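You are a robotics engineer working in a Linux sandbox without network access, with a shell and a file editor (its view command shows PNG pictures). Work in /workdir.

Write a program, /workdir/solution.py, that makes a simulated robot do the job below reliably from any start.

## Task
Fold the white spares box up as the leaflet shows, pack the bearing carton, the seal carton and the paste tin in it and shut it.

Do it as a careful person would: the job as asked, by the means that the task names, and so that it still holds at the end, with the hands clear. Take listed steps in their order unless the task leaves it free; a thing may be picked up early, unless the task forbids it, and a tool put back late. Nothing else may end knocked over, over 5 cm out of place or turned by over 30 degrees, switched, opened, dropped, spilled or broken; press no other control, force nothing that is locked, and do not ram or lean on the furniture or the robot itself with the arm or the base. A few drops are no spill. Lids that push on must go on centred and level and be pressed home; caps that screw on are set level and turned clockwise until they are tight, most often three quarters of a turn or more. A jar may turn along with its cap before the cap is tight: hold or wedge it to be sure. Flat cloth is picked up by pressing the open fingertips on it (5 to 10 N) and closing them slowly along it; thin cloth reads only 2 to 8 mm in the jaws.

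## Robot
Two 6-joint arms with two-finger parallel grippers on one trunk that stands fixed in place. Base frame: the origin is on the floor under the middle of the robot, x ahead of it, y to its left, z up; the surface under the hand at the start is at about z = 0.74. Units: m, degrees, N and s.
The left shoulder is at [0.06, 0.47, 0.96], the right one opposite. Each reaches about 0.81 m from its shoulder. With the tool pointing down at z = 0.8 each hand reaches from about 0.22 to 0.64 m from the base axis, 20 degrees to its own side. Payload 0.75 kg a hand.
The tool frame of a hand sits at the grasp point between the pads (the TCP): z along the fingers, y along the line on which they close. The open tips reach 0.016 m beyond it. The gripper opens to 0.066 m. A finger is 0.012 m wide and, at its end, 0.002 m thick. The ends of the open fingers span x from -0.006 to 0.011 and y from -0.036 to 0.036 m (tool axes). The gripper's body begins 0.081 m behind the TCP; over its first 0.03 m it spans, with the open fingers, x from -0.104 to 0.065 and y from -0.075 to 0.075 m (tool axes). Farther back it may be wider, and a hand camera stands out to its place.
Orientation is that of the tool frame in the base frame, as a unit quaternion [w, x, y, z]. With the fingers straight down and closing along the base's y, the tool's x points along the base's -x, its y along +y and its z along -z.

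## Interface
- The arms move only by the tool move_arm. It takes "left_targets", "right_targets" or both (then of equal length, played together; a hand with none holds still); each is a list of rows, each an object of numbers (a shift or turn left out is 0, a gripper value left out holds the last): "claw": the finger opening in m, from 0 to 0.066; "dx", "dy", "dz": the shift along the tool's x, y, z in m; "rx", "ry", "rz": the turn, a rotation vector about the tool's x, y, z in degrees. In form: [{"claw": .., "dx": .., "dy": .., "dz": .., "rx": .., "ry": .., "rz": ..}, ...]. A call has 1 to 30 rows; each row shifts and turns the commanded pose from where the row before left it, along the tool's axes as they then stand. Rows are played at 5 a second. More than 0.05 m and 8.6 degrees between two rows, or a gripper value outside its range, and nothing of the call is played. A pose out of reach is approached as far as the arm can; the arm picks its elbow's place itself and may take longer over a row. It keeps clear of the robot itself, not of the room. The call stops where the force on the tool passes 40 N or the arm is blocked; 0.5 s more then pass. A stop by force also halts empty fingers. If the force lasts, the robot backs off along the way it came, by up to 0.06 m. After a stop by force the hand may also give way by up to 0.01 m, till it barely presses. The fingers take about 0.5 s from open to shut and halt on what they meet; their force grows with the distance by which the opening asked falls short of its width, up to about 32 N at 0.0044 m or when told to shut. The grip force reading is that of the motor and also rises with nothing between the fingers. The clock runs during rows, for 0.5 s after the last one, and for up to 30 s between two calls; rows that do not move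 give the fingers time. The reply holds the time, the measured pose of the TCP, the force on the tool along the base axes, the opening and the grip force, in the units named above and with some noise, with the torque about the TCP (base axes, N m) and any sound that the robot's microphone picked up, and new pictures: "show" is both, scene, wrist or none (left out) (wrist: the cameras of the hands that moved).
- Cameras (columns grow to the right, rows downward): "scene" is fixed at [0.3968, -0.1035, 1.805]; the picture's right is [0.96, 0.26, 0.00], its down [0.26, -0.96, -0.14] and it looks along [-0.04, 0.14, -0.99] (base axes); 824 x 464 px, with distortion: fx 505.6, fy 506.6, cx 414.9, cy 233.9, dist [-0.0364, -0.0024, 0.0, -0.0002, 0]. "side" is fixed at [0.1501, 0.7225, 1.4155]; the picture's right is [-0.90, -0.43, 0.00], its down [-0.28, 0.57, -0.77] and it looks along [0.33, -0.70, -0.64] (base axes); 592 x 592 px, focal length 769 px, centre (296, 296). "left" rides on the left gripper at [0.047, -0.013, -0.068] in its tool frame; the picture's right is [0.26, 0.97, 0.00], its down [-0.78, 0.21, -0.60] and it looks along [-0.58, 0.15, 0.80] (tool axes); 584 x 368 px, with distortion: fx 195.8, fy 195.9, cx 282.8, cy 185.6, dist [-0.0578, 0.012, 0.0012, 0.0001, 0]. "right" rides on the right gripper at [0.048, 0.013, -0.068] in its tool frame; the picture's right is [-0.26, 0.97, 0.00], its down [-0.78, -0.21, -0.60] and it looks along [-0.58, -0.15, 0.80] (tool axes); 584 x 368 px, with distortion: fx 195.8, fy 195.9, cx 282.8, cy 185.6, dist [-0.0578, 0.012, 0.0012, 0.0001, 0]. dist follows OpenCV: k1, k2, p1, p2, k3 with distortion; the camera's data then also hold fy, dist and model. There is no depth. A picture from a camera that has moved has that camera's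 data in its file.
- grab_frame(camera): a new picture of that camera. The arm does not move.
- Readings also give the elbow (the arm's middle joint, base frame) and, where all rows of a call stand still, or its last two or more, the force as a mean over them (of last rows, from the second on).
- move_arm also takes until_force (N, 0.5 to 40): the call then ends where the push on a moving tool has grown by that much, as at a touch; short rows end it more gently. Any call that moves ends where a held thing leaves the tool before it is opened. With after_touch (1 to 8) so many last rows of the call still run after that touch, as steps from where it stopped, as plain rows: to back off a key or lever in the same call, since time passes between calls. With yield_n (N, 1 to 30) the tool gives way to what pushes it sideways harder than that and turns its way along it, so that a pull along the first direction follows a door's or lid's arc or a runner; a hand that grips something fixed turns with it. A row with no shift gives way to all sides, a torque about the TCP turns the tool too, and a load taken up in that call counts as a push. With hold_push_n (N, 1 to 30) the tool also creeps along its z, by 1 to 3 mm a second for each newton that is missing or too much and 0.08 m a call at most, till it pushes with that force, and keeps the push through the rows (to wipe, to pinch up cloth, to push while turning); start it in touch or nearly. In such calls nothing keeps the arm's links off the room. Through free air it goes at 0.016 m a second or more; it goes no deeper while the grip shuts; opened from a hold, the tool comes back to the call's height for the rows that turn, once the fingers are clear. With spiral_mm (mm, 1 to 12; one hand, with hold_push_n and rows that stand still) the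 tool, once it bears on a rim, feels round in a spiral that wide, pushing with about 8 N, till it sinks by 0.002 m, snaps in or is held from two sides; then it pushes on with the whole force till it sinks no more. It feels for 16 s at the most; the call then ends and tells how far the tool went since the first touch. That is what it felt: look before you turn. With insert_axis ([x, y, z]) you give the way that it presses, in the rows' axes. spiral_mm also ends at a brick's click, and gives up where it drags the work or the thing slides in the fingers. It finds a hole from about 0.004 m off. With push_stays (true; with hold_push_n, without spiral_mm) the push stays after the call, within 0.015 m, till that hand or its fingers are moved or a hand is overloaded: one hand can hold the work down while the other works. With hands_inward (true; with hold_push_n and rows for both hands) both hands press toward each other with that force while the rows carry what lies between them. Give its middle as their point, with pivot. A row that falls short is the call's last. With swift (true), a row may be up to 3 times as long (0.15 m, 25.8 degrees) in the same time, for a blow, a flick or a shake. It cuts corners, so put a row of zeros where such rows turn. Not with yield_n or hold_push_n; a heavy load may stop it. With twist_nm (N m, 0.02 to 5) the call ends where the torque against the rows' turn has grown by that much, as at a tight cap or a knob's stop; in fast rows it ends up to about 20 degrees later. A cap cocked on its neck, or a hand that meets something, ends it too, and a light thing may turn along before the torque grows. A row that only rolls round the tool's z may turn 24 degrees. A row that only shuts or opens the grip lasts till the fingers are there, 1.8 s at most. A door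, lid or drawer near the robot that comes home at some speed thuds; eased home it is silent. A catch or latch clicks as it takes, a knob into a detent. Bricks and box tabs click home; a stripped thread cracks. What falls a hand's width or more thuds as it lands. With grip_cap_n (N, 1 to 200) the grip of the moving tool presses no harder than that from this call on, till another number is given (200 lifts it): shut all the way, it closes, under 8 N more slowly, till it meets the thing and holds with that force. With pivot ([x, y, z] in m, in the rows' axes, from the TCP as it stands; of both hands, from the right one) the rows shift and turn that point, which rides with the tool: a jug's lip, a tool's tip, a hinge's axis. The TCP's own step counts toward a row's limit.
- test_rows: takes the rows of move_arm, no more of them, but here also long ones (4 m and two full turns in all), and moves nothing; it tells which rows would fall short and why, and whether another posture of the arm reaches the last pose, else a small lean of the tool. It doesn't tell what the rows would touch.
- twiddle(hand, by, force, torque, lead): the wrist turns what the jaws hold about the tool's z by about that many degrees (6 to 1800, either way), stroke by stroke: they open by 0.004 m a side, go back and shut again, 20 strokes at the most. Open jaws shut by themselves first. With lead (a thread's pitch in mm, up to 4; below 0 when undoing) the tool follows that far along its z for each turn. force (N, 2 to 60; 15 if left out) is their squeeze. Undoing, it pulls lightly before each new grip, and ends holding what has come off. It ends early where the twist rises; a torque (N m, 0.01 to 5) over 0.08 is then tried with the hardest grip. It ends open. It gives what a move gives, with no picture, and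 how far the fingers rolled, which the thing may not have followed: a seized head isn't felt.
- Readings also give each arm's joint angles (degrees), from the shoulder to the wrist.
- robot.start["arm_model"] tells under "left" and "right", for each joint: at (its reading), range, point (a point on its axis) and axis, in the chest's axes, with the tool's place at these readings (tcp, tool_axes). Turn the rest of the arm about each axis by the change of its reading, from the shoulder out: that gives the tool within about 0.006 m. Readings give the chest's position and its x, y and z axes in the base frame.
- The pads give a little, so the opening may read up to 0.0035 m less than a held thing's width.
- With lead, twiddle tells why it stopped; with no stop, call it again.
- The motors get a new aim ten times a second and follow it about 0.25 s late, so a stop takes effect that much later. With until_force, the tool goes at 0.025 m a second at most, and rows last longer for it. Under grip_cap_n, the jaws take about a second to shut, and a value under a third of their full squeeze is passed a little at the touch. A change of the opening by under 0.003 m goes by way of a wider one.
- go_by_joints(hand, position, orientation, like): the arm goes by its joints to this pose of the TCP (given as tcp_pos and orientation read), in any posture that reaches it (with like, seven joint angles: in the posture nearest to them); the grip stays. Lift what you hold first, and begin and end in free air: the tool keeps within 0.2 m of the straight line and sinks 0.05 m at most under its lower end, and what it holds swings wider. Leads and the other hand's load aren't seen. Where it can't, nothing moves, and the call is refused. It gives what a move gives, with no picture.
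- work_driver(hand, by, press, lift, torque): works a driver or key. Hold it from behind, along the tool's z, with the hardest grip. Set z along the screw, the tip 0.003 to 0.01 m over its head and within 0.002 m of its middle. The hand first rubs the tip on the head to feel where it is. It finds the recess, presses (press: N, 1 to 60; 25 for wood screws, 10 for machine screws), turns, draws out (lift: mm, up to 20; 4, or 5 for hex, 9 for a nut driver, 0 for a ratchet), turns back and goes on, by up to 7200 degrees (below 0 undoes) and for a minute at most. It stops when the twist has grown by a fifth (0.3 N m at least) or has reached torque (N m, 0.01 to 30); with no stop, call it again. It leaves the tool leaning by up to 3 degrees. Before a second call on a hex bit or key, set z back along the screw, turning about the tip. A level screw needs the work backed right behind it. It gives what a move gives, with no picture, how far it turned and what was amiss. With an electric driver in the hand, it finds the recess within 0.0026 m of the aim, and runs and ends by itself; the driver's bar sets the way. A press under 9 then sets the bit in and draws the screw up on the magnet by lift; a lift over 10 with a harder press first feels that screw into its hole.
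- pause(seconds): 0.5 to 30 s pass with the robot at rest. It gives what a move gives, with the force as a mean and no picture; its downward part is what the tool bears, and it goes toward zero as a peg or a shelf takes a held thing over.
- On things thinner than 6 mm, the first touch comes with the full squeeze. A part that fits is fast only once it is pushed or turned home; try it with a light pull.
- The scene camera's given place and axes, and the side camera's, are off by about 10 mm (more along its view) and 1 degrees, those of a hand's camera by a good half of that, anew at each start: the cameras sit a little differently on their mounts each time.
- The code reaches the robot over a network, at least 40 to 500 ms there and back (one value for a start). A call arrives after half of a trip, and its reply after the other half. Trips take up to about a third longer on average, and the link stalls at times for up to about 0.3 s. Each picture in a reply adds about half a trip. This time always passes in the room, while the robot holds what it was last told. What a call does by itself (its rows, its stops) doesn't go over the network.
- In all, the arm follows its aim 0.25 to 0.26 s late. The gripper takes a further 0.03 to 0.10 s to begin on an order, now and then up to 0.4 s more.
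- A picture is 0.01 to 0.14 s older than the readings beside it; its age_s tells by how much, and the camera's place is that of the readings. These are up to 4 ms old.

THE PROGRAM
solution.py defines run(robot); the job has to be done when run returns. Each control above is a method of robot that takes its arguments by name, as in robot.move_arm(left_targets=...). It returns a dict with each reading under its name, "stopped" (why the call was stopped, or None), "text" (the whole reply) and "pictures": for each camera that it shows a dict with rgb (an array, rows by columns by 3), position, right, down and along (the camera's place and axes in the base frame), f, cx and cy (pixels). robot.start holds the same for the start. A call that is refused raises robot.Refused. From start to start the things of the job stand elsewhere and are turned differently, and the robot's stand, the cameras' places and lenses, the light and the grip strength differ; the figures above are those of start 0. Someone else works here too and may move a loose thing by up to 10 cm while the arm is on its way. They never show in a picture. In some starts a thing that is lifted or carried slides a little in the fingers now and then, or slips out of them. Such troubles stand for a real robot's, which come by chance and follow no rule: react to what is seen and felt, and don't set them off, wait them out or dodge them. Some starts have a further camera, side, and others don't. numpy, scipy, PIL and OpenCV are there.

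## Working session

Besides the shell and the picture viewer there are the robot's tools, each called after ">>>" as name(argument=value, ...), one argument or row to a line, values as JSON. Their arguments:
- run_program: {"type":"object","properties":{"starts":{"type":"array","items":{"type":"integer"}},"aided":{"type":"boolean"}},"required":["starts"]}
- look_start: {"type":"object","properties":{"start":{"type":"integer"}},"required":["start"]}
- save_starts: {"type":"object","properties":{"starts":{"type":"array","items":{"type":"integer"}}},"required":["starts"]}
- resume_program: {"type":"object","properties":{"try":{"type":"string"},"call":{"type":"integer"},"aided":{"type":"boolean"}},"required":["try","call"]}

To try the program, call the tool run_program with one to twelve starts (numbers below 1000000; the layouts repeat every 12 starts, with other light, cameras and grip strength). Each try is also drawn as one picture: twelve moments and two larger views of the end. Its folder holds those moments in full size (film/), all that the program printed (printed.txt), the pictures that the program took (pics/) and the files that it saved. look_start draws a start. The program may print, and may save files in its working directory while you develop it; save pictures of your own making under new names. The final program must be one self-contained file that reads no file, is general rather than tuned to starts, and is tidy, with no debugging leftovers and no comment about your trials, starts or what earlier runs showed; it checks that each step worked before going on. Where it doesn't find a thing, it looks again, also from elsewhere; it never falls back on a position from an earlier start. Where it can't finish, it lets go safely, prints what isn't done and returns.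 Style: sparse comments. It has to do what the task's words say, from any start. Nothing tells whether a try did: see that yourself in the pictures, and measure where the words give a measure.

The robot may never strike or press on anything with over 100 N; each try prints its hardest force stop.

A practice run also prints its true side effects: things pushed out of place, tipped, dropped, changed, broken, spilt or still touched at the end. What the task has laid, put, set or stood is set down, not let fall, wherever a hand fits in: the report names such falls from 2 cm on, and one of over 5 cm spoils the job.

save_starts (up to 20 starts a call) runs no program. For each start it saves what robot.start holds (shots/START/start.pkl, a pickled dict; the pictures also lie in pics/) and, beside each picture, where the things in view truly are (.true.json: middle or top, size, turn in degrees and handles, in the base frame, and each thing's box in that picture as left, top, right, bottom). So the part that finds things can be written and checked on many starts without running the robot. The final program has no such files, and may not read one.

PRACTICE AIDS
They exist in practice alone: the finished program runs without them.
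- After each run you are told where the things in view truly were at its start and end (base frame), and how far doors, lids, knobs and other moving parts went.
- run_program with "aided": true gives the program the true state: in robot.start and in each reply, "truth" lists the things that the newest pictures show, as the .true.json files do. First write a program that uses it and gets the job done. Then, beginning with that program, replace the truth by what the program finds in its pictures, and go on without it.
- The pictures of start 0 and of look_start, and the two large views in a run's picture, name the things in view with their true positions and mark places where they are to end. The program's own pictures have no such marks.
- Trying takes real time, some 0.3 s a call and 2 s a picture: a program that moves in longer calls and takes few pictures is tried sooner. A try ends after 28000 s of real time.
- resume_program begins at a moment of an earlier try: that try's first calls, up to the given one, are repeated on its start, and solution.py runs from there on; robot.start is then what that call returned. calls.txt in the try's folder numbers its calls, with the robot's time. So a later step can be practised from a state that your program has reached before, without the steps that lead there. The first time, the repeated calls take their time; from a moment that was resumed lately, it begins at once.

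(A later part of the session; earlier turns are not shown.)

```bash
cd /workdir && cat src/j_job.py dev/h.py dev/ed.py dev/dry.py
```

```text
# ---------------------------------------------------------------- the job

# For each step: where the box lies best for the arms (x, y, yaw) and how far from there will do,
# between the arms or, where the table doesn't reach there, before the right one.
BENCHES = ({'sides': ((.405, -.035, 3), (.035, .05, 16)), 'ears': ((.382, -.025, 3), (.016, .022, 9)),
            'front': ((.405, -.025, 3), (.022, .022, 8)), 'wing+': ((.42, -.035, 2), (.045, .05, 12)),
            'wing-': ((.425, -.03, 8), (.03, .05, 7)), 'lid': ((.415, -.02, 1), (.025, .035, 7))},
           {'sides': ((.38, -.16, -26), (.025, .025, 8)), 'ears': ((.375, -.175, -26), (.016, .016, 6)),
            'front': ((.376, -.16, -29), (.018, .022, 5)), 'wing+': ((.41, -.14, -15), (.045, .05, 14)),
            'wing-': ((.425, -.13, -10), (.03, .04, 7)), 'lid': ((.42, -.125, -11), (.022, .025, 5))})
FINGER_ROOM = {'sides': list(product((-150, 150), range(-60, 61, 30))), 'ears': [(0, 0)], 'front': [(x, 215) for x in range(-50, 51, 25)],
               'wing+': [(140, -230), (140, -200)], 'wing-': [(-140, -230), (-140, -200)], 'lid': [(0, -345), (0, -375)]}
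MUST_BEAR = [(-70, -60), (-70, 40), (70, 60), (0, 145), (-70, -260)]
VIEWS = {'left': [(0, 120, 130, 10, 0, -50), (90, 110, 50, 15, 40, 0), (-70, 110, 60, 20, -50, -90), (-60, -60, 50, 40, 0, -130),
                  (80, -60, 50, 40, 0, 30), (60, 60, 70, 30, -30, 100), (-30, 150, 40, 5, 0, 40)],
         'right': [(0, -150, 130, 10, 0, -50), (90, -260, 50, 15, 40, 0), (-70, -250, 60, 20, -50, -90), (-60, 60, 50, 40, 0, -130),
                   (80, 60, 50, 40, 0, 30), (80, -110, 60, 25, -40, 100), (-60, -110, 40, 5, 0, 40)]}


def flat(points):
    return np.pad(points, ((0, 0), (0, 1))) * MM


class Job(Packer):
    def __init__(self, robot):
        super().__init__(robot)
        self.items, self.wanted, self.angles, self.firm = spares(), None, {}, False

    def survey(self):
        for arm in self.arms:
            self.jump(arm, withdrawn(arm.hand))
            arm.at_rest = True
        picture = self.look('scene')
        place, score = find_blank(picture)
        self.place, share = fit_blank(picture, place, (8, 6, 4, 4))
        B = on_table(self.place)
        self.scene_pose, _ = fit_camera(picture, carry(B, EDGE_POINTS), EDGE_ALONG @ B[:3, :3].T, picture.given,
                                        (6, 4, 2, 2), (.012, .012))
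        self.trace('see', None, 'blank %.2f' % share, score, self.place)
        picture.pose = self.scene_pose
        self.take_stock(picture)
        for arm in self.arms:
            if norm(self.place[:2] - shoulder(arm.hand)[:2]) < .72:
                self.calibrate(arm)
        self.anchor()
        self.take_stock(picture)
        for item in self.items:
            if item.place is None:
                self.find(item)
                self.table.forget(item)
        self.benches = min(BENCHES, key=lambda benches: norm(benches['sides'][0][:2] - self.place[:2]))

    def take_stock(self, picture):
        self.table = Tabletop(picture, self.place)
        for item in self.items:
            if self.spot(item, picture, self.place, .6):
                self.table.forget(item)

    def anchor(self):
        """Shifts the frame that the scene camera set so that it agrees with the arms."""
        bases = [arm.errors[9:11] for arm in self.arms if arm.ready]
        shift = np.mean(bases, 0)
        for xy in bases + [self.place[:2], self.scene_pose[:2, 3]]:
            xy -= shift

    def calibrate(self, arm):
        """Learns from views of the blank where the fingertips and the hand's camera truly are."""
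        B, s = on_table(self.place), SIDE[arm.hand]
        lying = np.all([m * EDGE_POINTS[:, 0] < .087 for m, name in zip((-1, 1), SIDES) if self.rest(name) > 2]
                      + [EDGE_POINTS[:, 2] > 0], 0) | (EDGE_POINTS[:, 1] < -.138)
        points, along = carry(B, EDGE_POINTS[lying]), EDGE_ALONG[lying] @ B[:3, :3].T
        card = [(T, half + .02) for T, half in self.card()]
        views, finger_views = [], []
        for x, y, z, lean, skew, roll in VIEWS[arm.hand]:
            plans = []
            for more, inward, up in product(range(lean, 51, 5), (1, .6, .2), (0, 25, 50)):
                p = carry(B, np.array([x * inward, y, z + up]) * MM)
                step = Step(pose(aim(bearing(arm, p) + s * skew, more, s * (roll + skew)), p), WIDE)
                plans.append(Plan(more - 30 * inward + up, [step]))
            for plan in self.rank(arm, plans, card, card)[:1]:
                self.travel(arm, plan.steps[0])
                self.move(arm, plan.steps * 2)
                picture = self.look(arm.hand)
                if arm.mount is None:
                    arm.mount = inv(forward(arm.hand, arm.q) @ TIP) @ picture.given
                learn(arm, picture, points, along, views, finger_views)
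        self.trace('cal', None, '%s %d' % (arm.hand[0], len(views)), len(finger_views))
        if len(views) < 4:
            raise Failed(f'the {arm.hand} hand cannot see the blank well enough')
        arm.ready = True
        self.park(arm)

    def rim(self):
        frames = folded((0, 0, 0), self.angles)
        outlines = [carry(frames[name], flat(outline)) for name, (*_, outline) in PANELS.items()]
        return np.concatenate([np.linspace(o, np.roll(o, 1, 0), 4, endpoint=False).reshape(-1, 3) for o in outlines]) * [1, 1, 0]

    def in_the_way(self, points):
        """For each spare, whether it is too near to any of the points (second last axis)."""
        return np.array([distance(points + .005 * UP, [item.block()]).min(-1) < .014 if item.place is not None and not item.packed
                         else np.zeros(points.shape[:-2], bool) for item in self.items])

    def best_place(self, bench, act=None):
        """Near the bench, with the box well on the table and clear of all that stands there."""
        (x, y, yaw), slack = self.benches[bench]
        offsets = np.array(list(product(np.arange(-.06, .061, .01), np.arange(-.06, .061, .01), range(-15, 16, 3))))
        places = (offsets + [x, y, yaw]) * [1, 1, np.pi / 180]
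        frames = np.array([on_table(p) for p in places])

        def spread(points):
            return points @ np.swapaxes(frames[:, :3, :3], 1, 2) + frames[:, None, :3, 3]

        around = spread(np.r_[self.rim(), flat(FINGER_ROOM[bench])])
        cost = (((offsets / slack) ** 2).sum(1) + .4 * self.in_the_way(around).sum(0)
                + (np.maximum(0, .012 - self.table.inside(spread(flat(MUST_BEAR))).min(1)) / .008) ** 2
                + (np.maximum(0, .012 - self.table.clear(around).min(1)) / .005) ** 2)
        tried = []
        for k in np.argsort(cost):
            if len(tried) < 60 and all(norm((offsets[k] - other) / [.018, .018, 5]) > 1 for other in tried):
                if act is None or all(self.feasible(act, places[k] + [u, v, 0]) for u, v in product((-.005, .005), repeat=2)):
                    return places[k]
                tried.append(offsets[k])
        raise Failed('there is no place where the arms can get at the box')

    def feasible(self, act, place):
        was, self.place, self.rehearsing = self.place, place, True
        try:
            act()
        except (Rehearsed, OutOfReach) as outcome:
            return isinstance(outcome, Rehearsed)
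        finally:
            self.place, self.rehearsing = was, False

    def clear_away(self, item, way):
        used = np.any([covered(cells(blank_outline(p))) for p in way], 0)
        for bench, (place, _) in self.benches.items():
            place = np.array(place) * [1, 1, np.pi / 180]
            used |= covered(cells(blank_outline(place)))
            for u, v in np.int32(cells(carry(on_table(place), flat(FINGER_ROOM[bench])))):
                used[v, u] = True
        spots = np.array([(x, y, TABLE + .01) for x, y in product(XS[::4], YS[::4]) if x > .25])
        others = [i.block() for i in self.items if i is not item and i.place is not None]
        room = np.min([read_map(away_from(used), spots) - .045, self.table.inside(spots) - .04,
                       self.table.clear(spots) - .04, distance(spots, others + self.table.boards) - .045], 0)
        reach = np.min([norm(spots[:, :2] - shoulder(arm.hand)[:2], axis=1) for arm in self.arms if arm.ready], 0)
        cost = 30 * norm(spots[:, :2] - item.place[:2], axis=1) + 600 * np.maximum(0, .025 - room) + 200 * np.maximum(0, reach - .56)
        goals = [(*spots[k, :2], item.place[2] + yaw, cost[k]) for k in np.argsort(np.where(room > 0, cost, np.inf))[:60] if room[k] > 0
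                 for yaw in np.radians(range(0, 360, 30))]
        self.take(item, goals)
        self.find(item)

    def achieve(self, what, done, act, parts=(), bench=None, tries=4):
        """Acts and looks, again and again, till a step is done."""
        why, awkward = '', None
        for _ in range(tries):
            if done():
                return
            if bench:
                self.bring(bench, awkward)
            try:
                act()
            except OutOfReach as trouble:
                why, awkward = f' ({trouble})', act
                self.trace('see', None, 'TROUBLE ' + what + why, 0)
            except Stopped as trouble:
                why = f' ({trouble})'
                self.trace('see', None, 'TROUBLE ' + what + why, 0)
                self.back_off()
            self.locate(*parts)
        if not done():
            raise Failed(what + why)

    def bring(self, bench, act=None):
        """Slides the box to its bench, or near there to where an awkward step can be done, and clears the way first."""
        place, within = self.best_place(bench, act), (.006, .006, 2) if act else self.benches[bench][1]

        def there():
            return norm((self.place - place) * [1, 1, 180 / np.pi] / within, np.inf) < 1 or (act and self.feasible(act, self.place))

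        way = np.linspace(self.place, self.place if there() else place, 16)
        points = np.concatenate([carry(on_table(p), self.rim()) for p in way[2:]] + [carry(on_table(way[-1]), flat(FINGER_ROOM[bench]))])
        for k, item in enumerate(self.items):
            self.achieve(f'the {item.name} is in the way', lambda: not self.in_the_way(points)[k], lambda: self.clear_away(item, way))
        if not there():
            name = max(SIDES, key=self.rest) if max(map(self.rest, SIDES)) > 8 else SIDES[int(self.place[0] < .38)]
            self.achieve('no side is up', lambda: self.rest(name) > 52 or self.feasible(lambda: self.slide(place), self.place),
                         lambda: self.pinch(name), [name], tries=10)
            self.achieve('the box is not within reach', there, lambda: self.slide(place), [name])

    def fold_sides(self):
        self.bring('sides')
        if not all(arm.ready for arm in self.arms):
            for arm in self.arms:
                self.calibrate(arm)
        for name in SIDES[::-1]:
            self.achieve('a side is flat', lambda: self.rest(name) > 11, lambda: self.pinch(name), [name], 'sides', 8)
            self.achieve('a side is not up', lambda: self.rest(name) > 82, lambda: self.stroke(name), family(name), 'sides', 6)

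    def fold_ears(self):
        for name in ('front ear+', 'front ear-', 'back ear+', 'back ear-'):
            self.achieve('an ear is not in', lambda: self.rest(name) > (80 if 'front' in name else 87), lambda: self.fold_ear(name),
                         [name], 'ears', 7)

    def fold_front(self):
        self.achieve('the inner wall is flat', lambda: self.rest('inner') > 3.5, lambda: self.pinch('inner'), ['inner'], 'ears', 5)
        self.achieve('the front wall is not locked', lambda: self.rest('front') > 84 and self.clicks,
                     self.roll_front, ['front'], 'front')

    def fold_lid(self):
        for name in ('wing+', 'wing-'):
            self.achieve('a lid wing is not up', lambda: self.rest(name) > 91, lambda: self.pinch(name), [name], name, 14)
        self.achieve('the lid flap is not up', lambda: self.rest('tuck') > 55, lambda: self.pinch('tuck', 124), ['tuck'], 'lid', 10)
        parts = ['back', 'lid']
        self.achieve('the lid is flat', lambda: self.rest('back') + self.rest('lid') > 10, self.lift_lid, parts, 'lid')
        self.achieve('the back wall is flat', lambda: self.rest('back') > 22, self.raise_back, parts, 'lid')

    def pack_all(self):
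        for item in self.items[::-1]:
            self.achieve(f'the {item.name} is not packed', lambda: item.packed, lambda: self.pack(item), bench='lid', tries=6)

    def close(self):
        self.achieve('the lid is not shut', lambda: self.rest('back') > 84 and self.rest('back') + self.rest('lid') > 176,
                     self.shut, ['back', 'lid'], 'lid')
"""dev harness: loads src, counts calls, checkpoints, records pictures with truth"""
import glob,pickle,os,time,sys,traceback
os.environ.setdefault('OMP_NUM_THREADS','1');os.environ.setdefault('OPENBLAS_NUM_THREADS','1')
for _f in sorted(glob.glob(os.environ.get('SRC','/workdir/src')+'/*.py')): exec(compile(open(_f).read(),_f,'exec'))
cv2.setNumThreads(1)
np.set_printoptions(precision=1,suppress=True,linewidth=170)
LIVE=os.path.basename(os.path.dirname(os.getcwd()))=='runs'
if LIVE: OUT=sys.stdout;sys.stdout=open('log.txt','w',buffering=1)
OPT=dict(cheat=True,full=False,until=9)
class Spy:
    def __init__(s,r): s.r=r;s.start=r.start;s.Refused=r.Refused;s.n=0;s.truth={};s.t=0;s.fresh=set();s.bad=0;s.keep=False
    def __getattr__(s,k):
        f=getattr(s.r,k)
        def g(**a):
            s.n+=1;r=f(**a);s.t=r.get('t',s.t)
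            if r.get('truth') and not s.keep: s.fresh=set()
            for t in r.get('truth') or []:
                n=t['name'].replace('white spares box','box').replace('box ','');s.truth[n]=t;s.fresh.add(n)
            for l in r['text'].split('\n'):
                if not l.startswith(('t:','left_','right_','chest','taken','stops so')) and 'allow a turn' not in l: print('\n   [%d] %s'%(s.n,l[:160].replace('; the commanded pose is now the measured one','')))
            s.bad+='out of reach' in r['text']
            assert s.bad<12
            return r
        return g
NAMES={'right side':'side-','left side':'side+','right front ear':'front ear-','left front ear':'front ear+','right back ear':'back ear-','left back ear':'back ear+','front wall':'front','wall top':'top','inner wall':'inner','back wall':'back','lid':'lid','right lid wing':'wing-','left lid wing':'wing+','lid flap':'tuck'}
SHORT=dict(zip(NAMES.values(),'Sn Sf Efn Eff Ebn Ebf F T I B L Wn Wf K'.split()))
def raw_place(job):
    T=job.robot.truth;b=T['box'];x0=np.r_[b['centre'][:2],np.radians(b['yaw']%360-180)]
    ks=[k for k in('right side','left side','front wall','back wall') if k in job.robot.fresh]
    P=[crease(NAMES[k])[:3,3] for k in ks];Q=[T[k]['pivot'] for k in ks]
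    if 'box' in job.robot.fresh or len(ks)<2: P.append([0,0,0]);Q.append(b['centre'])
    P,Q=np.array(P),np.array(Q)
    return least_squares(lambda x:np.r_[(carry(on_table(x),P)-Q)[:,:2].ravel(),(x[2]-x0[2])*.06],x0).x
def true_state(job):
    if 'box' not in job.robot.truth or 'off' not in job.__dict__: return None,None
    B=job.off@on_table(raw_place(job))
    return np.r_[B[:2,3],np.arctan2(B[1,0],B[0,0])],{v:job.robot.truth[k]['now'] for k,v in NAMES.items() if k in job.robot.truth}
def angles_text(A,was={},by=1.5): return ' '.join('%s%.0f'%(v,A[k]) for k,v in SHORT.items() if k in A and abs(A[k]-was.get(k,0))>by)
def ints(m): return ','.join('%d'%v for v in np.round(np.ravel(np.array(m,float))))
def _trace(j,name,arm,*more,full=False):
    if j.rehearsing: return
    if name=='gap':
        if more[0]<.003: print('!GAP%s%d'%(arm.hand[0],more[0]*1e3),end=' ')
        return
    if arm is None:
        text,score,*place=more;s=''
        if place:
            s=ints(place[0]*[1e3,1e3,57.3]);t=j.robot.truth.get(text)
            if t and 'off' in j.__dict__: s+=' err '+ints(np.r_[(place[0][:2]-carry(j.off,t['centre'])[:2])*1e3,0 if 'tin' in text else (np.degrees(place[0][2])-t['yaw']+90)%180-90])
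        print(('\n%d '%j.robot.n if name!='cal' else '')+'%s %.2f %s;'%(text,score,s),end=' ');return
    if more: print('\n%d'%j.robot.n,name,arm.hand[0].upper(),*[ints(m) for m in more],end=': ');j.seen=dict(j.angles);return
    e=on_table(j.place)[:3,:3].T@(arm.tip-arm.step.pose)[:3,3]*1e3
    if full and OPT['full']: j.look('side' if 'side' in j.cameras else 'scene')
    place,A=true_state(j);s=''
    if A is not None:
        if full: s=angles_text(A,j.seen,2)+(' b'+ints((place-j.place)*[1e3,1e3,57.3]) if norm((place-j.place)*[1,1,.1])>.004 else '');j.seen=A
        elif name in A: s='%.0f'%(A[name]+(A.get('top',0) if name=='inner' else 0))
    print('%s o%.0f e%s F%.0f |'%(s,arm.opening*1e3,ints(e),norm(arm.force)),end=' ')
Job.trace=_trace
_pinit=Picture.__init__
def pinit(s,data): _pinit(s,data);s.data={k:v for k,v in data.items() if k!='rgb'}
Picture.__init__=pinit
def pack_picture(p): return dict(p.data,png=cv2.imencode('.png',p.rgb,[cv2.IMWRITE_PNG_COMPRESSION,1])[1],pose=p.pose,hand=p.__dict__.get('hand'),balls=p.__dict__.get('balls'))
def unpack_picture(d):
    p=Picture(dict(d,rgb=cv2.imdecode(d['png'],1)));p.pose=d['pose'];p.hand=d['hand'];p.balls=d.get('balls')
    if p.hand is None: return p.place(p.pose,(.0005,.0005),p.balls)
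    own=np.c_[balls(Arm('left'),*p.hand)[1],RADII][:FINGERS]
    return p.place(p.pose,(.006,.002),np.r_[p.balls,own])
def record(j,kind,pictures,parts):
    place,A=true_state(j)
    if LIVE:
        os.makedirs('rec',exist_ok=True)
        pickle.dump(dict(kind=kind,pictures=[pack_picture(p) for p in pictures],parts=parts,place=j.place,angles=dict(j.angles),true_place=place,true_angles=A,
            tilt=j.robot.truth.get('box',{}).get('tilt'),items=j.items,phase=j.phase),open('rec/%04d_%s.pk'%(j.robot.n,kind),'wb'))
    return place,A
_measure,_stayed,_locate,_anchor=Job.measure,Job.stayed,Job.locate,Job.anchor
def _m(j,pictures,parts):
    place,A=record(j,'loc',pictures,parts);p0,A0=j.place,dict(j.angles);t0=time.process_time()
    if OPT['cheat']: j.place,j.angles=place,A
    else: _measure(j,pictures,parts)
    print('=>',ints(j.place*[1e3,1e3,57.3]),angles_text(j.angles,A0),end=' ')
    if place is not None and not OPT['cheat']:
        d=(j.place-place)*[1e3,1e3,57.3];t=angles_text(A,j.angles,2.5)
        if np.abs(d).max()>2 or t: print('  !!TRUE',ints(d),t,end=' ')
    if j.robot.truth.get('box',{}).get('tilt'): print('TILT',j.robot.truth['box']['tilt'],end=' ')
def stayed(j,picture):
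    place,A=record(j,'peek',[picture],())
    true=place is None or norm((place-j.place)*[1,1,.15])<.005
    if OPT['cheat']: return true
    r=_stayed(j,picture)
    if r!=true and place is not None: print('!!PEEK',r,ints((place-j.place)*[1e3,1e3,57.3]),end=' ')
    return r
def locate(j,*a,**k): j.robot.fresh=set();j.robot.keep=True;_locate(j,*a,**k);j.robot.keep=False;save(j)
def anchor(j):
    _anchor(j)
    if 'box' in j.robot.truth: j.look('scene');j.off=on_table(j.place)@inv(on_table(raw_place(j)))
Job.measure,Job.stayed,Job.locate,Job.anchor=_m,stayed,locate,anchor
def key(r): return '%.2f_%s'%(r['t'],'_'.join('%.4f'%v for v in list(r['left_tcp_pos'])+list(r['right_tcp_pos'])))
def save(j):
    if not LIVE: return
    os.makedirs('ck',exist_ok=True);f=os.path.abspath('ck/%04d.ck'%j.robot.n)
    pickle.dump(({k:v for k,v in j.__dict__.items() if k not in('robot','reply')},j.robot.n,j.robot.truth),open(f,'wb'))
    print(key(j.reply),f,file=open('/workdir/dev/index.txt','a'));print('(ck %d)'%j.robot.n,end=' ')
PHASES='survey fold_sides fold_ears fold_front fold_lid pack_all close'.split()
def begin(robot):
    j=Job(Spy(robot));j.phase=0;j.cameras=list(robot.start.get('pictures') or [])
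    if robot.start['t']>1:
        num=lambda k:np.array(k.split('_'),float)*[.003,1,1,1,1,1,1];me='_'+os.getcwd().split('_')[-1]+'/'
        f=min((norm(num(k)-num(key(robot.start))),f) for k,f in map(str.split,open('/workdir/dev/index.txt')) if me in f and OPT.get('run','') in f)[1]
        d,j.robot.n,j.robot.truth=pickle.load(open(f,'rb'));j.__dict__.update(d);j.note(robot.start);print('resumed',f)
        j.robot.fresh=set(j.robot.truth)
    return j
def main(robot,**opt):
    OPT.update(opt);j=begin(robot);t0=time.time()
    try:
        for j.phase in range(j.phase,min(len(PHASES),OPT['until']+1)):
            print('\n## %s t=%d'%(PHASES[j.phase],j.robot.t),end=' ');getattr(j,PHASES[j.phase])()
            if j.phase==0: j.phase=1;j.look('scene');save(j)
        end='DONE'
    except (Failed,robot.Refused) as e: end='FAILED %s: %s'%(PHASES[j.phase],e);j.leave()
    except Exception as e: traceback.print_exc(file=sys.stdout);end='CRASH %r'%e
    A=true_state(j)[1]
    end+=' n=%d t=%d real=%d cpu=%d %s'%(j.robot.n,j.robot.t,time.time()-t0,time.process_time(),angles_text(A or j.angles))
    print('\n'+end)
    if LIVE: print(end,file=OUT)
    return j
def load_job(path):
    f=sorted(glob.glob('/workdir/runs/%s*/ck/*%s.ck'%tuple((path+'/').split('/')[:2])))[-1]
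    j=Job.__new__(Job);d,n,tr=pickle.load(open(f,'rb'));j.__dict__.update(d);j.tr=tr;return j
import glob
def sub(f,a,b,n=1):
    f=glob.glob('/workdir/src/'+f+'*')[0] if '/' not in f else '/workdir/'+f
    s=open(f).read();assert s.count(a)>=1,(f,a);assert n==0 or s.count(a)==n,(f,a,s.count(a));open(f,'w').write(s.replace(a,b))
def cut(f,a,b,new):
    f=glob.glob('/workdir/src/'+f+'*')[0] if '/' not in f else '/workdir/'+f
    s=open(f).read();i=s.index(a);k=s.index(b,i+1) if b else len(s);open(f,'w').write(s[:i]+new+s[k:])
"""dry run on a kinematic stub"""
import sys,json,glob
sys.path.insert(0,'/workdir/dev')
from h import *
import h
from u import load
class Fake:
    Refused=RuntimeError
    def __init__(s,i):
        s.s,s.things=load(i)
        s.T={h:forward(h,parked(h)) for h in SIDE};s.q={h:parked(h) for h in SIDE};s.c={h:WIDE for h in SIDE};s.t=0;s.start=s.reply()
    def reply(s):
        r=dict(t=s.t,text='t:',stopped=None,pictures=s.s['pictures'])
        for h in SIDE:
            q=s.q[h];d=np.degrees(q);d[[0,3,5]]*=-SIDE[h]
            r.update({h+'_orientation':[1,0,0,0],h+'_joint angles':np.insert(d,2,0),h+'_tcp_pos':forward(h,q)[:3,3],h+'_opening':max(s.c[h],J[0].wanted.size[1] if J and J[0].wanted else 0),h+'_contact_force':[0,0,0],h+'_moment':[0,0,0],h+'_gripper_force':0})
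        return r
    def follow(s,h):
        c=inverse(h,s.T[h]);m,w=drag(c);s.q[h]=np.clip(s.q[h],c+m-w,c+m+w)
        if (np.any(c<LOW-.04) or np.any(c>HIGH+.04)) and s.t>s.__dict__.get('lt',-9)+5: s.lt=s.t;print('LIMIT',h,np.degrees(c),[f.name for f in traceback.extract_stack()][4:-3])
    def move_arm(s,**k):
        for h in SIDE:
            for w in k.get(h+'_targets',[]):
                s.T[h]=s.T[h]@pose(turn(np.radians([w.get(a,0) for a in('rx','ry','rz')])),[w.get(a,0) for a in('dx','dy','dz')]);s.c[h]=w.get('claw',s.c[h]);s.t+=.2;s.follow(h)
        s.t+=.8
        return s.reply()
    def go_by_joints(s,hand,position,orientation,like):
        s.T[hand]=pose(Rotation.from_quat(np.roll(orientation,-1)).as_matrix(),position);s.follow(hand);s.t+=1.5;return s.reply()
    def grab_frame(s,camera): return s.reply()
    def pause(s,seconds): return s.reply()
J=[]
def fake(fn,f):
    old=getattr(Job,fn)
    def g(j,*a): old(j,*a);f(j,*a)
    setattr(Job,fn,g)
Job.measure=lambda j,p,parts:print('=>',ints(j.place*[1e3,1e3,57.3]),end=' ');Job.stayed=lambda j,p:True
_t=Job.trace;Job.trace=lambda j,n,a,*m,**k:_t(j,n,a,*m) if m else None
def cal(j,arm):
    J[:]=[j];arm.ready=True;p=Picture(j.robot.r.s['pictures'][arm.hand]);s=j.robot.r.s
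    arm.mount=inv(pose(Rotation.from_quat(np.roll(s[arm.hand+'_orientation'],-1)).as_matrix(),s[arm.hand+'_tcp_pos'])@TIP)@p.given
Job.calibrate=cal
def spot(j,item,*a):
    if item.place is None:
        t=j.robot.r.things.get(item.name) or next(load(k)[1][item.name] for k in range(N%12,36,12) if item.name in load(k)[1]);item.place=np.r_[t['centre'][:2],np.radians(t['yaw'])]
    item.packed=j.in_box(item.place);return True
Job.spot=spot
fake('pinch',lambda j,n,*g:j.angles.update({n:{10:14,38:30,70:70}.get(j.angles[n],95)}))
fake('stroke',lambda j,n:j.angles.update({n:88,**{e:-38 for e in family(n)[1:]}}))
fake('fold_ear',lambda j,n:j.angles.update({n:93}))
fake('roll_front',lambda j:(j.angles.update(front=90,top=90,inner=90),setattr(j,'clicks',2)))
fake('shut',lambda j:j.angles.update(back=90,lid=90))
fake('slide',lambda j,p:setattr(j,'place',p))
N=int(sys.argv[1].split('start')[1].split('/')[0]);j0=load_job(sys.argv[1])
def begin(robot):
    j=Job(Spy(robot));j.__dict__.update(j0.__dict__);J[:]=[j];j.note(robot.start)
    if 'benches' not in j.__dict__:
        from cal4 import pic
        p=pic('/workdir/runs/044_start%d/pics/003_scene.png'%N);p.pose=j.scene_pose;Job.spot=Packer.spot;j.take_stock(p);Job.spot=spot
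        j.benches=min(BENCHES, key=lambda benches: norm(benches['sides'][0][:2] - j.place[:2]))
    return j
h.begin=begin
main(Fake(N%12))
```

```bash
cd /workdir && cat dev/ev.py dev/sv.py dev/ov.py dev/l dev/m; W=260 dev/m -r 047_start14 | tail -70; ls runs/047_start14/pics | tail -60; df -h . | tail -1
```

```text
"""evaluate measure on records: ev.py runglob [k=v ...]"""
from ov import *
import h
from multiprocessing import Pool
for a in sys.argv[2:]: k,v=a.split('=');setattr(h,k,float(v))
def one(f):
    r=rec(f);t=time.process_time();parts=[p for p in r['parts'] if p!='top' and (p!='inner' or len(r['parts'])==1)]
    pl,A=measure(r['pictures'],r['place'],r['angles'],parts);t=time.process_time()-t
    T={**r['angles'],**r['true_angles']}
    d=(pl-r['true_place'])*[1e3,1e3,57.3];e={n:bend(A,n)-bend(T,n) for n in NAMED if n!='top'}
    return f,d,e,parts,t,{n:bend(T,n) for n in NAMED},[share_found([p],pl,A,NAMED) for p in r['pictures']],{n:share_found(r['pictures'],pl,A,[n]) for n in NAMED}
R=Pool(2).map(one,sorted(glob.glob('/workdir/runs/%s*/rec/*loc.pk'%sys.argv[1])))
pickle.dump(R,open('/tmp/ev.pk','wb'))
for f,d,e,parts,t,T,s,sp in R:
    bad=[n for n in e if abs(e[n])>(2.5 if n in parts else 5)]
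    if (bad or np.abs(d*[1,1,3]).max()>3.5) and not os.environ.get('Q'): print(f[14:-7].replace('/rec',''),ints(d),' '.join('%s%s%.0f%+.0f(%.1f/%d)'%('*'*(n in parts),SHORT[n],T[n],e[n],*sp[n]) for n in bad),'s',' '.join('%.2f'%x[0] for x in s))
D=np.array([r[1] for r in R]);print(len(R),'t %.2f'%np.mean([r[4] for r in R]),'place med',np.median(D,0),'p90',np.percentile(np.abs(D),90,0),'share p5/50',[np.round(np.percentile([r[6][k][0] for r in R],[5,50]),2).tolist() for k in(0,-1)])
for n in NAMED:
    v=[r[2][n] for r in R if n in r[3]]
    if v: print('%s n%d %.1f/%.1f;'%(SHORT[n],len(v),np.median(v),np.percentile(np.abs(v),90)),end=' ')
print()
"""show support at the true state (after camera fit)"""
from ov import *
ims=[];k=float(os.environ.get('K',1.5))
for n in sys.argv[1:]:
    r=rec(n);T={**r['angles'],**r['true_angles']};pl,_=fit_box(r['pictures'],r['true_place'],T,NAMED,{},(3,2))
    if os.environ.get('EST'): pl,T=measure(r['pictures'],r['place'],r['angles'],[p for p in r['parts'] if p!='top' and (p!='inner' or len(r['parts'])==1)])[:2]
    for p in r['pictures']:
        kk=k*(1.31 if p.hand is None else 1)
        im=cv2.resize(p.rgb[...,::-1],None,fx=kk,fy=kk,interpolation=cv2.INTER_CUBIC)
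        _,(P,),(a,),(w,)=outlines(p,stacked(pl,T)[None],NAMED);uv,nn=p.across(P[w>0],a[w>0]);g=p.steps(uv[None],nn[None])[0]
        for u,s in zip(uv,g): cv2.circle(im,tuple(np.int32(((u+.5)*kk-.5)*8).tolist()),9,(0,200,0) if s>.5 else (0,0,255),-1,cv2.LINE_AA,3)
        if p.hand is None:
            c=((uv.min(0)+uv.max(0))/2*kk).astype(int);w,h=int(90*kk),int(140*kk)
            im=np.pad(im,((h,h),(w,w),(0,0)))[c[1]:c[1]+2*h,c[0]:c[0]+2*w]
        ims.append(im)
sheet(ims,int(os.environ.get('C',2)))
"""overlay: ov.py rec... -> my/a.png"""
from h import *
def rec(name):
    f=sorted(glob.glob('/workdir/runs/%s*/rec/*%s_*.pk'%tuple(name.split('/'))))[0] if not name.endswith('.pk') else name
    r=pickle.load(open(f,'rb'));r['pictures']=[unpack_picture(p) for p in r['pictures']];return r
def draw(p,states,k=2,crop=True):
    im=cv2.resize(p.rgb[...,::-1],None,fx=k,fy=k,interpolation=cv2.INTER_CUBIC);U=[]
    for (place,angles),col in zip(states,[(0,0,255),(0,200,0),(255,0,0)]):
        F=folded(place,angles)
        for n,(*_,o) in PANELS.items():
            o=np.c_[np.array(o)*MM,np.full(len(o),CARD)]
            for a,b in zip(o,np.roll(o,1,0)):
                uv=p.project(carry(F[n],np.linspace(a,b,int(norm(a-b)/.006)+2)));U.append(uv)
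                if not os.environ.get('RAW'):
                    for u in uv: cv2.circle(im,tuple(np.int32(((u+.5)*k-.5)*8).tolist()),6,col,-1,cv2.LINE_AA,3)
    if p.hand is None and crop:
        c=np.concatenate(U);c=((c.min(0)+c.max(0))/2*k).astype(int);w,h=int(90*k),int(140*k)
        im=np.pad(im,((h,h),(w,w),(0,0)))[c[1]:c[1]+2*h,c[0]:c[0]+2*w]
    return im
def sheet(ims,cols,out='/workdir/my/a.png'):
    rows=[ims[i:i+cols] for i in range(0,len(ims),cols)]
    rows=[np.hstack([np.pad(i,((0,max(x.shape[0] for x in r)-i.shape[0]),(0,0),(0,0))) for i in r]) for r in rows]
    cv2.imwrite(out,np.vstack([np.pad(r,((0,0),(0,max(x.shape[1] for x in rows)-r.shape[1]),(0,0))) for r in rows]))
if __name__=='__main__':
    ims=[];k=float(os.environ.get('K',1.5))
    for n in sys.argv[1:]:
        r=rec(n);ims+=[draw(p,[(r['true_place'],r['true_angles'])],k*(1.31 if p.hand is None else 1)) for p in r['pictures']]
    sheet(ims,int(os.environ.get('C',2)))
#!/bin/bash
# l [n] : last n logs ; l -r 043 : that run
if [ "$1" = -r ]; then ds=$(ls -d /workdir/runs/$2*); else ds=$(ls -d /workdir/runs/* | sort | tail -${1:-1}); fi
for d in $ds; do echo "== $d"; grep . $d/log.txt; done; date
#!/bin/bash
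# short form
/workdir/dev/l "$@" | sed -E 's/: [^=]*\| =>/ =>/; s/ +/ /g' | cut -c1-${W:-170}
== /workdir/runs/047_start14
resumed /workdir/runs/045_start14/ck/0458.ck
## fold_front t=0 
458 front L -35,0,1 15,-30,46,30,0 -70,35,0,-90: F10 T12 I45 o0 e5,1,6 F5 | F73 T0 I21 b4,-5,-3 o0 e2,0,1 F12 | F90 T14 I48 b4,-5,-3 o45 e0,-3,2 F14 | Sf89 T22 I135 b4,-5,-3 o30 e-4,-5,0 F9 | T54 I123 b3,-3,-2 o10 e-5,-6,-6 F4 | 
479 top R 75: Sf90 F90 T60 I119 b7,3,-1 o9 e-4,1,-9 F6 | b7,3,-1 o0 e-1,1,2 F6 | b7,3,-1 o0 e-1,1,1 F12 | T66 I114 b7,3,-1 o0 e-1,1,1 F18 | T79 I101 b7,3,-1 o0 e-1,0,-1 F22 | 
 [496] heard: click, click
 b7,3,-1 o0 e-1,0,-1 F27 | T84 I97 b6,2,-1 o30 e-3,2,-9 F2 | T90 I91 b6,2,-1 o0 e-2,0,-2 F34 | => 411,-27,2 Sn90 Sf90 T89 I90 (ck 514) 
## fold_lid t=1037 
514 wing+ R 10,-10,-1 8 33,47,43 => 405,-25,0 Wf15 (ck 536) 
536 wing+ R 10,-10,-1 23 47,41,95 => 400,-27,-1 Wf50 (ck 557) 
557 wing+ R 10,-10,-1 34 47,26,131 => 395,-26,-1 Wf74 (ck 578) 
578 wing+ R 10,-10,-1 44 40,7,172 => 389,-24,-3 Wf93 (ck 599) 
599 slide R 0,0,-1 425,-30,8 => 423,-29,7 (ck 614) 
614 wing- R -10,0,-1 8 33,47,43 => 429,-29,7 (ck 637) 
637 wing- R -10,0,1 21 47,46,85 => 435,-28,7 Wn34 (ck 658) 
658 wing- R -10,0,1 30 40,25,124 => 448,-25,7 Wn63 (ck 679) 
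679 wing- R -10,0,1 42 26,9,172 => 458,-24,7 (ck 700) 
700 slide R 0,0,1 425,-30,8 => 425,-31,8 (ck 715) 
715 wing- R -10,0,1 44 26,9,172 => 439,-26,10 Wn95 (ck 736) 
736 slide R 0,0,1 415,-20,1 => 414,-20,1 (ck 752) 
752 tuck R 0,0,-1 8 33,47,43 => 413,-10,1 K14 (ck 774) 
774 tuck R 0,0,-1 22 47,43,91: 14 o61 e-1,-6,1 F22 | 32 o56 e0,-4,0 F28 | 49 o53 e1,-2,0 F30 | 66 o49 e3,-1,1 F32 | 87 o44 e4,2,2 F29 | 
 [785] stopped in row 2 (right hand): the held thing left the tool
=> 413,-6,1 K55 (ck 796) 
796 tuck R 0,0,1 36 47,32,124 => 414,-1,1 K65 (ck 817) 
817 lid R 1,46,1 0,-10,22,0,-45 => 412,2,1 (ck 842) 
842 lid R 0,0,-1 0,5,22,-30,90 => 411,5,1 B42 L38 K64 (ck 897) 
## pack_all t=1777 
900 paste tin 0.79 283,216,0 err -3,0,0; 
900 paste tin L 283,216,0 412,-31,141 16: 
904 paste tin 0.48 281,216,0 err -5,0,0; 
904 TROUBLE the paste tin is not packed (the paste tin is not where it was) 0.00 ; => 411,5,1 (ck 911) 
914 paste tin 0.78 283,217,0 err -3,1,0; 
914 paste tin L 283,217,0 412,-31,141 16: 
918 paste tin 0.31 278,218,0 err -8,2,0; 
918 TROUBLE the paste tin is not packed (the paste tin is not where it was) 0.00 ; => 411,5,1 (ck 925) 
928 paste tin 0.78 283,217,0 err -3,1,0; 
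928 paste tin L 283,217,0 412,-31,141 16: 
932 paste tin 0.46 281,217,0 err -5,1,0; 
932 TROUBLE the paste tin is not packed (the paste tin is not where it was) 0.00 ; => 411,5,1 (ck 939) 
942 paste tin 0.78 283,217,0 err -3,1,0; 
942 paste tin L 283,217,0 412,-31,141 16: 
946 paste tin 0.41 280,217,0 err -6,1,0; 
946 TROUBLE the paste tin is not packed (the paste tin is not where it was) 0.00 ; => 411,5,1 (ck 953) 
956 paste tin 0.79 284,216,0 err -2,0,0; 
956 paste tin L 284,216,0 412,-31,261 16: 
960 paste tin 0.69 287,217,0 err 1,1,0; o42 e1,1,0 F7 | o42 e0,0,1 F17 | 
976 paste tin 0.81 410,-27,0 err -1,1,0; => 411,5,1 (ck 982) 
985 seal carton 0.89 636,280,23 err -2,0,0; 
985 seal carton L 636,280,23 376,23,1 24: 
989 seal carton 0.79 636,279,23 err -2,-1,0; o44 e1,-2,0 F15 | o44 e-1,0,0 F5 | 
1002 seal carton 0.76 375,23,2 err -1,-1,0; => 411,5,1 (ck 1008) 
1011 bearing carton 0.76 388,271,165 err -1,-1,0; 
1011 bearing carton L 388,271,165 447,28,1 16: 
1015 bearing carton 0.64 390,270,167 err 1,-2,2; o33 e1,1,-1 F5 | o33 e-1,0,0 F6 | 
1030 bearing carton 0.64 446,27,0 err -1,-1,-1; => 411,5,1 (ck 1036) 
## close t=2050 
1036 lid R -1 0,0,1 => 406,8,0 (ck 1096) 
DONE n=1096 t=2129 real=968 cpu=40 Sn90 Sf90 Efn90 Eff90 Ebn89 Ebf89 F89 T87 I92 B88 L93 Wn95 Wf92 K87
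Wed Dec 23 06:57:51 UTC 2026
856_right.json
856_right.png
869_right.json
869_right.png
872_scene.json
872_scene.png
876_left.json
876_left.png
882_side.json
882_side.png
893_left.json
893_left.png
897_scene.json
897_scene.png
902_left.json
902_left.png
908_side.json
908_side.png
915_side.json
915_side.png
919_side.json
919_side.png
923_side.json
923_side.png
928_side.json
928_side.png
933_side.json
933_side.png
937_side.json
937_side.png
949_right.json
949_right.png
953_scene.json
953_scene.png
956_left.json
956_left.png
960_left.json
960_left.png
964_left.json
964_left.png
967_scene.json
967_scene.png
970_left.json
970_left.png
974_left.json
974_left.png
978_left.json
978_left.png
981_scene.json
981_scene.png
984_left.json
984_left.png
988_left.json
988_left.png
992_left.json
992_left.png
995_scene.json
995_scene.png
998_left.json
998_left.png
/dev/vda        252G  3.1G   79G   4% /
```

```bash
cd /workdir && ls runs/047_start14/pics/*.png | sed 's/.*\///' | sort -n | tr '\n' ' '; cat dev/mont.py; sed -n '900,915p' runs/047_start14/calls.txt | cut -c1-150
```

```text
512_scene.png 516_right.png 521_left.png 523_side.png 525_side.png 527_side.png 529_side.png 531_side.png 542_side.png 544_side.png 546_side.png 548_side.png 550_side.png 552_side.png 554_side.png 556_side.png 566_left.png 569_scene.png 573_right.png 587_right.png 591_scene.png 595_right.png 608_right.png 612_scene.png 616_right.png 630_right.png 633_scene.png 637_right.png 651_right.png 654_scene.png 658_right.png 666_right.png 669_scene.png 673_right.png 688_right.png 692_scene.png 696_right.png 710_right.png 713_scene.png 717_right.png 731_right.png 734_scene.png 738_right.png 752_right.png 755_scene.png 759_right.png 767_right.png 770_scene.png 774_right.png 788_right.png 791_scene.png 795_right.png 804_right.png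 807_scene.png 811_right.png 825_right.png 829_scene.png 833_right.png 848_right.png 851_scene.png 856_right.png 869_right.png 872_scene.png 876_left.png 882_side.png 893_left.png 897_scene.png 902_left.png 908_side.png 915_side.png 919_side.png 923_side.png 928_side.png 933_side.png 937_side.png 949_right.png 953_scene.png 956_left.png 960_left.png 964_left.png 967_scene.png 970_left.png 974_left.png 978_left.png 981_scene.png 984_left.png 988_left.png 992_left.png 995_scene.png 998_left.png 1002_left.png 1006_left.png 1009_scene.png 1012_left.png 1016_left.png 1032_left.png 1035_left.png 1038_scene.png 1041_left.png 1045_left.png 1058_left.png 1061_left.png 1064_scene.png 1067_left.png 1071_left.png 1086_left.png 1089_left.png 1092_scene.png 1104_side.png 1116_side.png 1120_side.png 1122_side.png 1124_left.png 1129_side.png 1133_side.png 1137_side.png 1139_side.png 1141_side.png 1149_right.png 1152_scene.png """mont.py run cam1,cam2 cols width [first last]"""
import sys,glob,cv2,numpy as np,os
d=sorted(glob.glob('/workdir/runs/*'))[-1] if sys.argv[1]=='-' else glob.glob('/workdir/runs/*'+sys.argv[1])[0]
cams=sys.argv[2].split(',');cols=int(sys.argv[3]);W=int(sys.argv[4])
fs=[f for f in sorted(glob.glob(d+'/pics/*.png'),key=lambda f:int(os.path.basename(f).split('_')[0])) if f[:-4].split('_')[-1] in cams]
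if len(sys.argv)>5: fs=eval('fs[%s]'%sys.argv[5]) if ':' in sys.argv[5] else [fs[int(k)] for k in sys.argv[5].split(',')]
ims=[]
for f in fs:
    im=cv2.imread(f)
    if os.environ.get('CROP') and f[:-4].split('_')[-1] in('side','scene'):
        a,b,c,e=map(int,os.environ['CROP'].split(','));im=im[b:e,a:c]
    im=cv2.resize(im,(W,W*im.shape[0]//im.shape[1]),interpolation=cv2.INTER_CUBIC if W>im.shape[1] else cv2.INTER_AREA)
    cv2.putText(im,os.path.basename(f)[:-4],(3,14),0,.5,(0,0,255),1);ims.append(im)
H=max(i.shape[0] for i in ims);ims=[np.pad(i,((0,H-i.shape[0]),(0,0),(0,0))) for i in ims]
while len(ims)%cols: ims.append(ims[0]*0)
cv2.imwrite('/workdir/my/a.png',np.vstack([np.hstack(ims[k:k+cols]) for k in range(0,len(ims),cols)]));print(len(fs))
900 1782.7 s grab_frame
901 1788.6 s move_arm
902 1790.1 s move_arm
903 1791.0 s move_arm
904 1791.2 s grab_frame
905 1794.0 s move_arm
906 1799.6 s move_arm
907 1800.5 s move_arm
908 1800.6 s grab_frame
909 1804.8 s move_arm
910 1805.7 s go_by_joints
911 1805.9 s grab_frame
912 1809.6 s move_arm
913 1810.5 s move_arm
914 1810.7 s grab_frame
915 1816.7 s move_arm
```

```bash
cd /workdir && python3 - <<'E'
import cv2,numpy as np
d='runs/047_start14/pics/'
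ims=[cv2.imread(d+n+'_left.png') for n in('956','960','1016','1035','1071','1089')]
cv2.imwrite('my/a.png',np.vstack([np.hstack(ims[i:i+2]) for i in(0,2,4)]))
E
```

```text
(no output)
```

View /workdir/my/a.png

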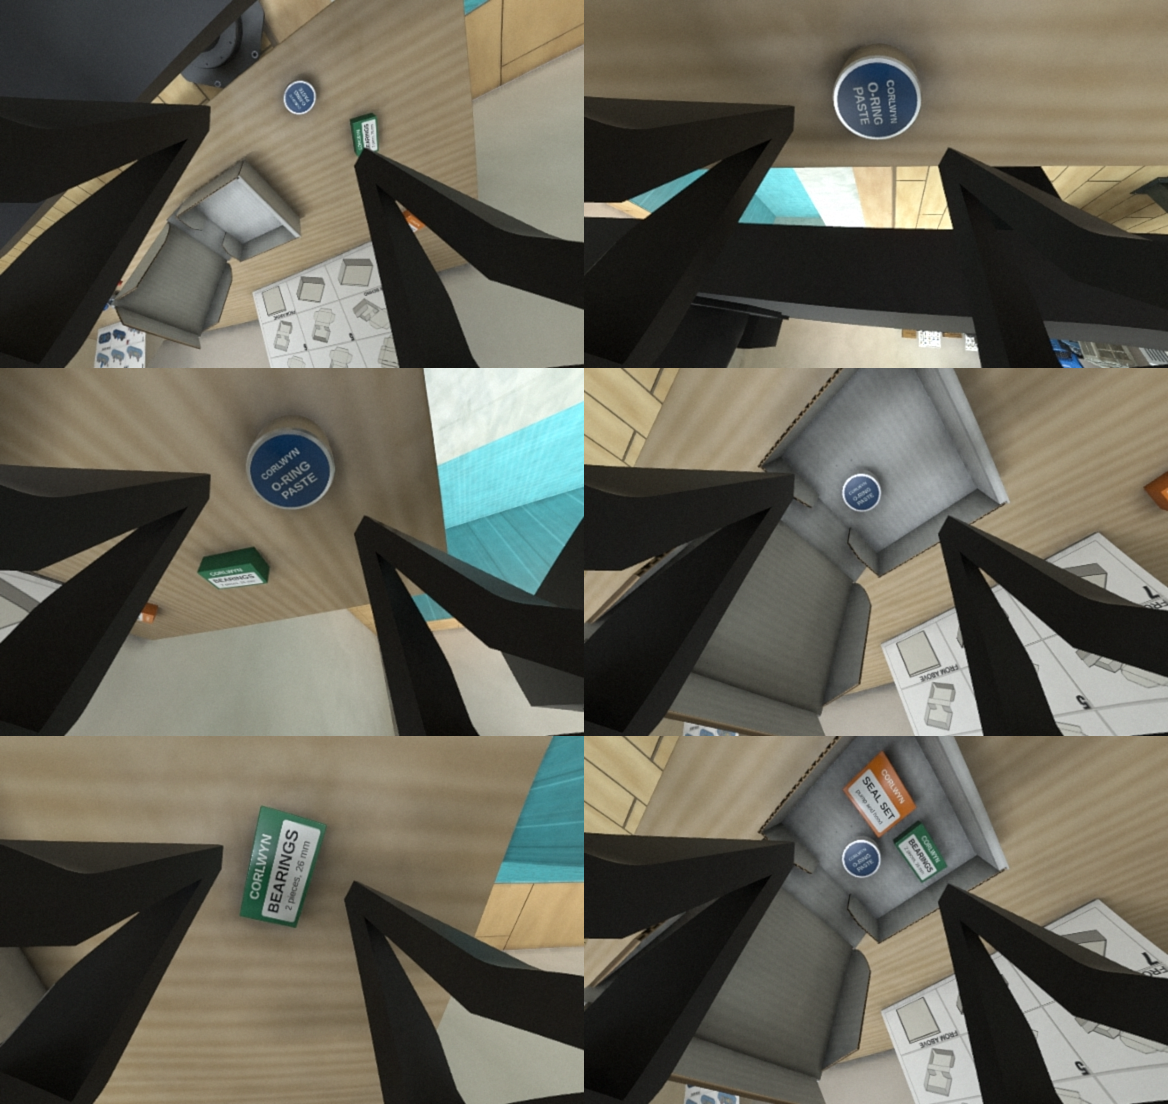

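```bash
cd /workdir && cat dev/sc.py dev/u.py dev/tb.py; sed -n 1,12p dev/cal4.py; python3 -c "import cv2;print(cv2.__version__)"; cat runs/047_start14/pics/960_left.json | head -c 600; ls runs | tail -20
```

```text
import sys;sys.path.insert(0,'/workdir/dev')
from h import *
from u import load
ims=[]
for i in eval(sys.argv[1]):
    s,t=load(i);p=Picture(s['pictures']['scene']);place,_=find_blank(p);place,_=fit_blank(p,place,(8,6,4,4));b=t['box'];off=place[:2]-b['centre'][:2]
    tb=Tabletop(p,place);o='%d '%i
    for it in spares():
        e,x=it.sight(p,tb,place,.6);T=t.get(it.name)
        o+=' | %.2f'%e+('(%d,%d,%d)'%(*((x[:2]-off-T['centre'][:2])*1e3).round(),0 if it.is_round else (np.degrees(x[2])-T['yaw']+90)%180-90) if T else '')
        if e>.6: it.place=x;tb.forget(it)
    print(o,end='\n' if i%2 else '   ')
    v=p.from_above(XS,YS,TABLE).astype(np.uint8)[...,::-1].copy()
    v[tb.bare,0]//=3;v[abs(tb.depth)<.005]=(255,0,0);v[tb.clutter,2]=255
    for T,hf in tb.boards: cv2.line(v,*[tuple(map(int,cells(carry(T,[-hf[0],m*hf[1],-.16])))) for m in(1,-1)],(0,255,0),2)
    ims.append(v[25:400,15:250].transpose(1,0,2)[::-1,::-1])
cv2.imwrite('/workdir/my/a.png',np.vstack([np.hstack(ims[k:k+4]) for k in(0,4,8)]))
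import json,pickle,glob,numpy as np,cv2
def load(i):
    T={}
    for f in glob.glob(f'/workdir/shots/{i}/pics/*.true.json'):
        for t in json.load(open(f))['things']: T[t['name'].replace('white spares box','box').replace('box ','')]=t
    return pickle.load(open(f'/workdir/shots/{i}/start.pkl','rb')),T
def proj(p,P):
    R=np.array([p['right'],p['down'],p['along']]); c=(P-p['position'])@R.T
    x=c[...,0]/c[...,2];y=c[...,1]/c[...,2]
    k1,k2,p1,p2,k3=p.get('dist',[0]*5);r=x*x+y*y;g=1+r*(k1+r*(k2+r*k3))
    return np.stack([p['f']*(x*g+2*p1*x*y+p2*(r+2*x*x))+p['cx'],p.get('fy',p['f'])*(y*g+p1*(r+2*y*y)+2*p2*x*y)+p['cy']],-1)
from cal4 import *
ims=[]
for st in sys.argv[2:]:
    j=load_job(sys.argv[1]+'_start'+st);p=pic('/workdir/runs/%s_start%s/pics/003_scene.png'%(sys.argv[1],st.split('/')[0]));p.pose=j.scene_pose;j.trace=lambda *a:print(a[2][:4],'%.2f'%a[3],end=' ');j.take_stock(p);tb=j.table
    v=p.from_above(XS,YS,TABLE).astype(np.uint8)[...,::-1].copy()
    v[tb.bare,0]//=3;v[abs(tb.depth)<.005]=(255,0,0);v[tb.clutter,2]=255
    for T,hf in tb.boards: cv2.line(v,*[tuple(map(int,cells(carry(T,[-hf[0],m*hf[1],-.16])))) for m in(1,-1)],(0,255,0),2)
    cv2.polylines(v,[np.int32(cells(blank_outline(j.best_place(FOR_FRONT))))],1,(255,0,255))
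    ims.append(v[25:380,5:230].transpose(1,0,2)[::-1,::-1])
while len(ims)%3: ims.append(ims[0]*0)
cv2.imwrite('/workdir/my/a.png',cv2.resize(np.vstack([np.hstack(ims[k:k+3]) for k in range(0,len(ims),3)]),None,fx=1.25,fy=1.25))
"""offline calibration on the pictures of a run"""
from h import *
import json
from u import load
def pic(f):
    d=json.load(open(f[:-4]+'.json'));d['rgb']=cv2.imread(f)[...,::-1].copy();return Picture(d)
def setup(d):
    i=int(d.split('start')[1]);fs=sorted(glob.glob(d+'/pics/*.png'));s,_=load(0)
    p=pic(d+'/pics/003_scene.png');place,_=find_blank(p);place,_=fit_blank(p,place,(8,6,4,4))
    for hand in SIDE:
        arm=Arm(hand);p0=Picture(s['pictures'][hand]);arm.read(s);arm.mount=inv(forward(hand,arm.q)@TIP)@p0.given
        if os.path.exists('/workdir/shots/%d'%i):
4.12.0
{"position": [0.3498, 0.2117, 0.8518], "right": [-0.021, -0.995, -0.0977], "down": [-0.6233, -0.0633, 0.7795], "along": [-0.7817, 0.0773, -0.6188], "f": 195.8, "cx": 282.8, "cy": 185.6, "fy": 195.9, "dist": [-0.0578, 0.012, 0.0012, 0.0001, 0], "model": "radial", "age_s": 0.043}044_start12
044_start13
044_start14
044_start15
044_start16
044_start17
044_start18
044_start19
044_start20
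044_start21
044_start22
044_start23
045_start12
045_start13
045_start14
045_start19
045_start20
045_start23
046_start14
047_start14
```

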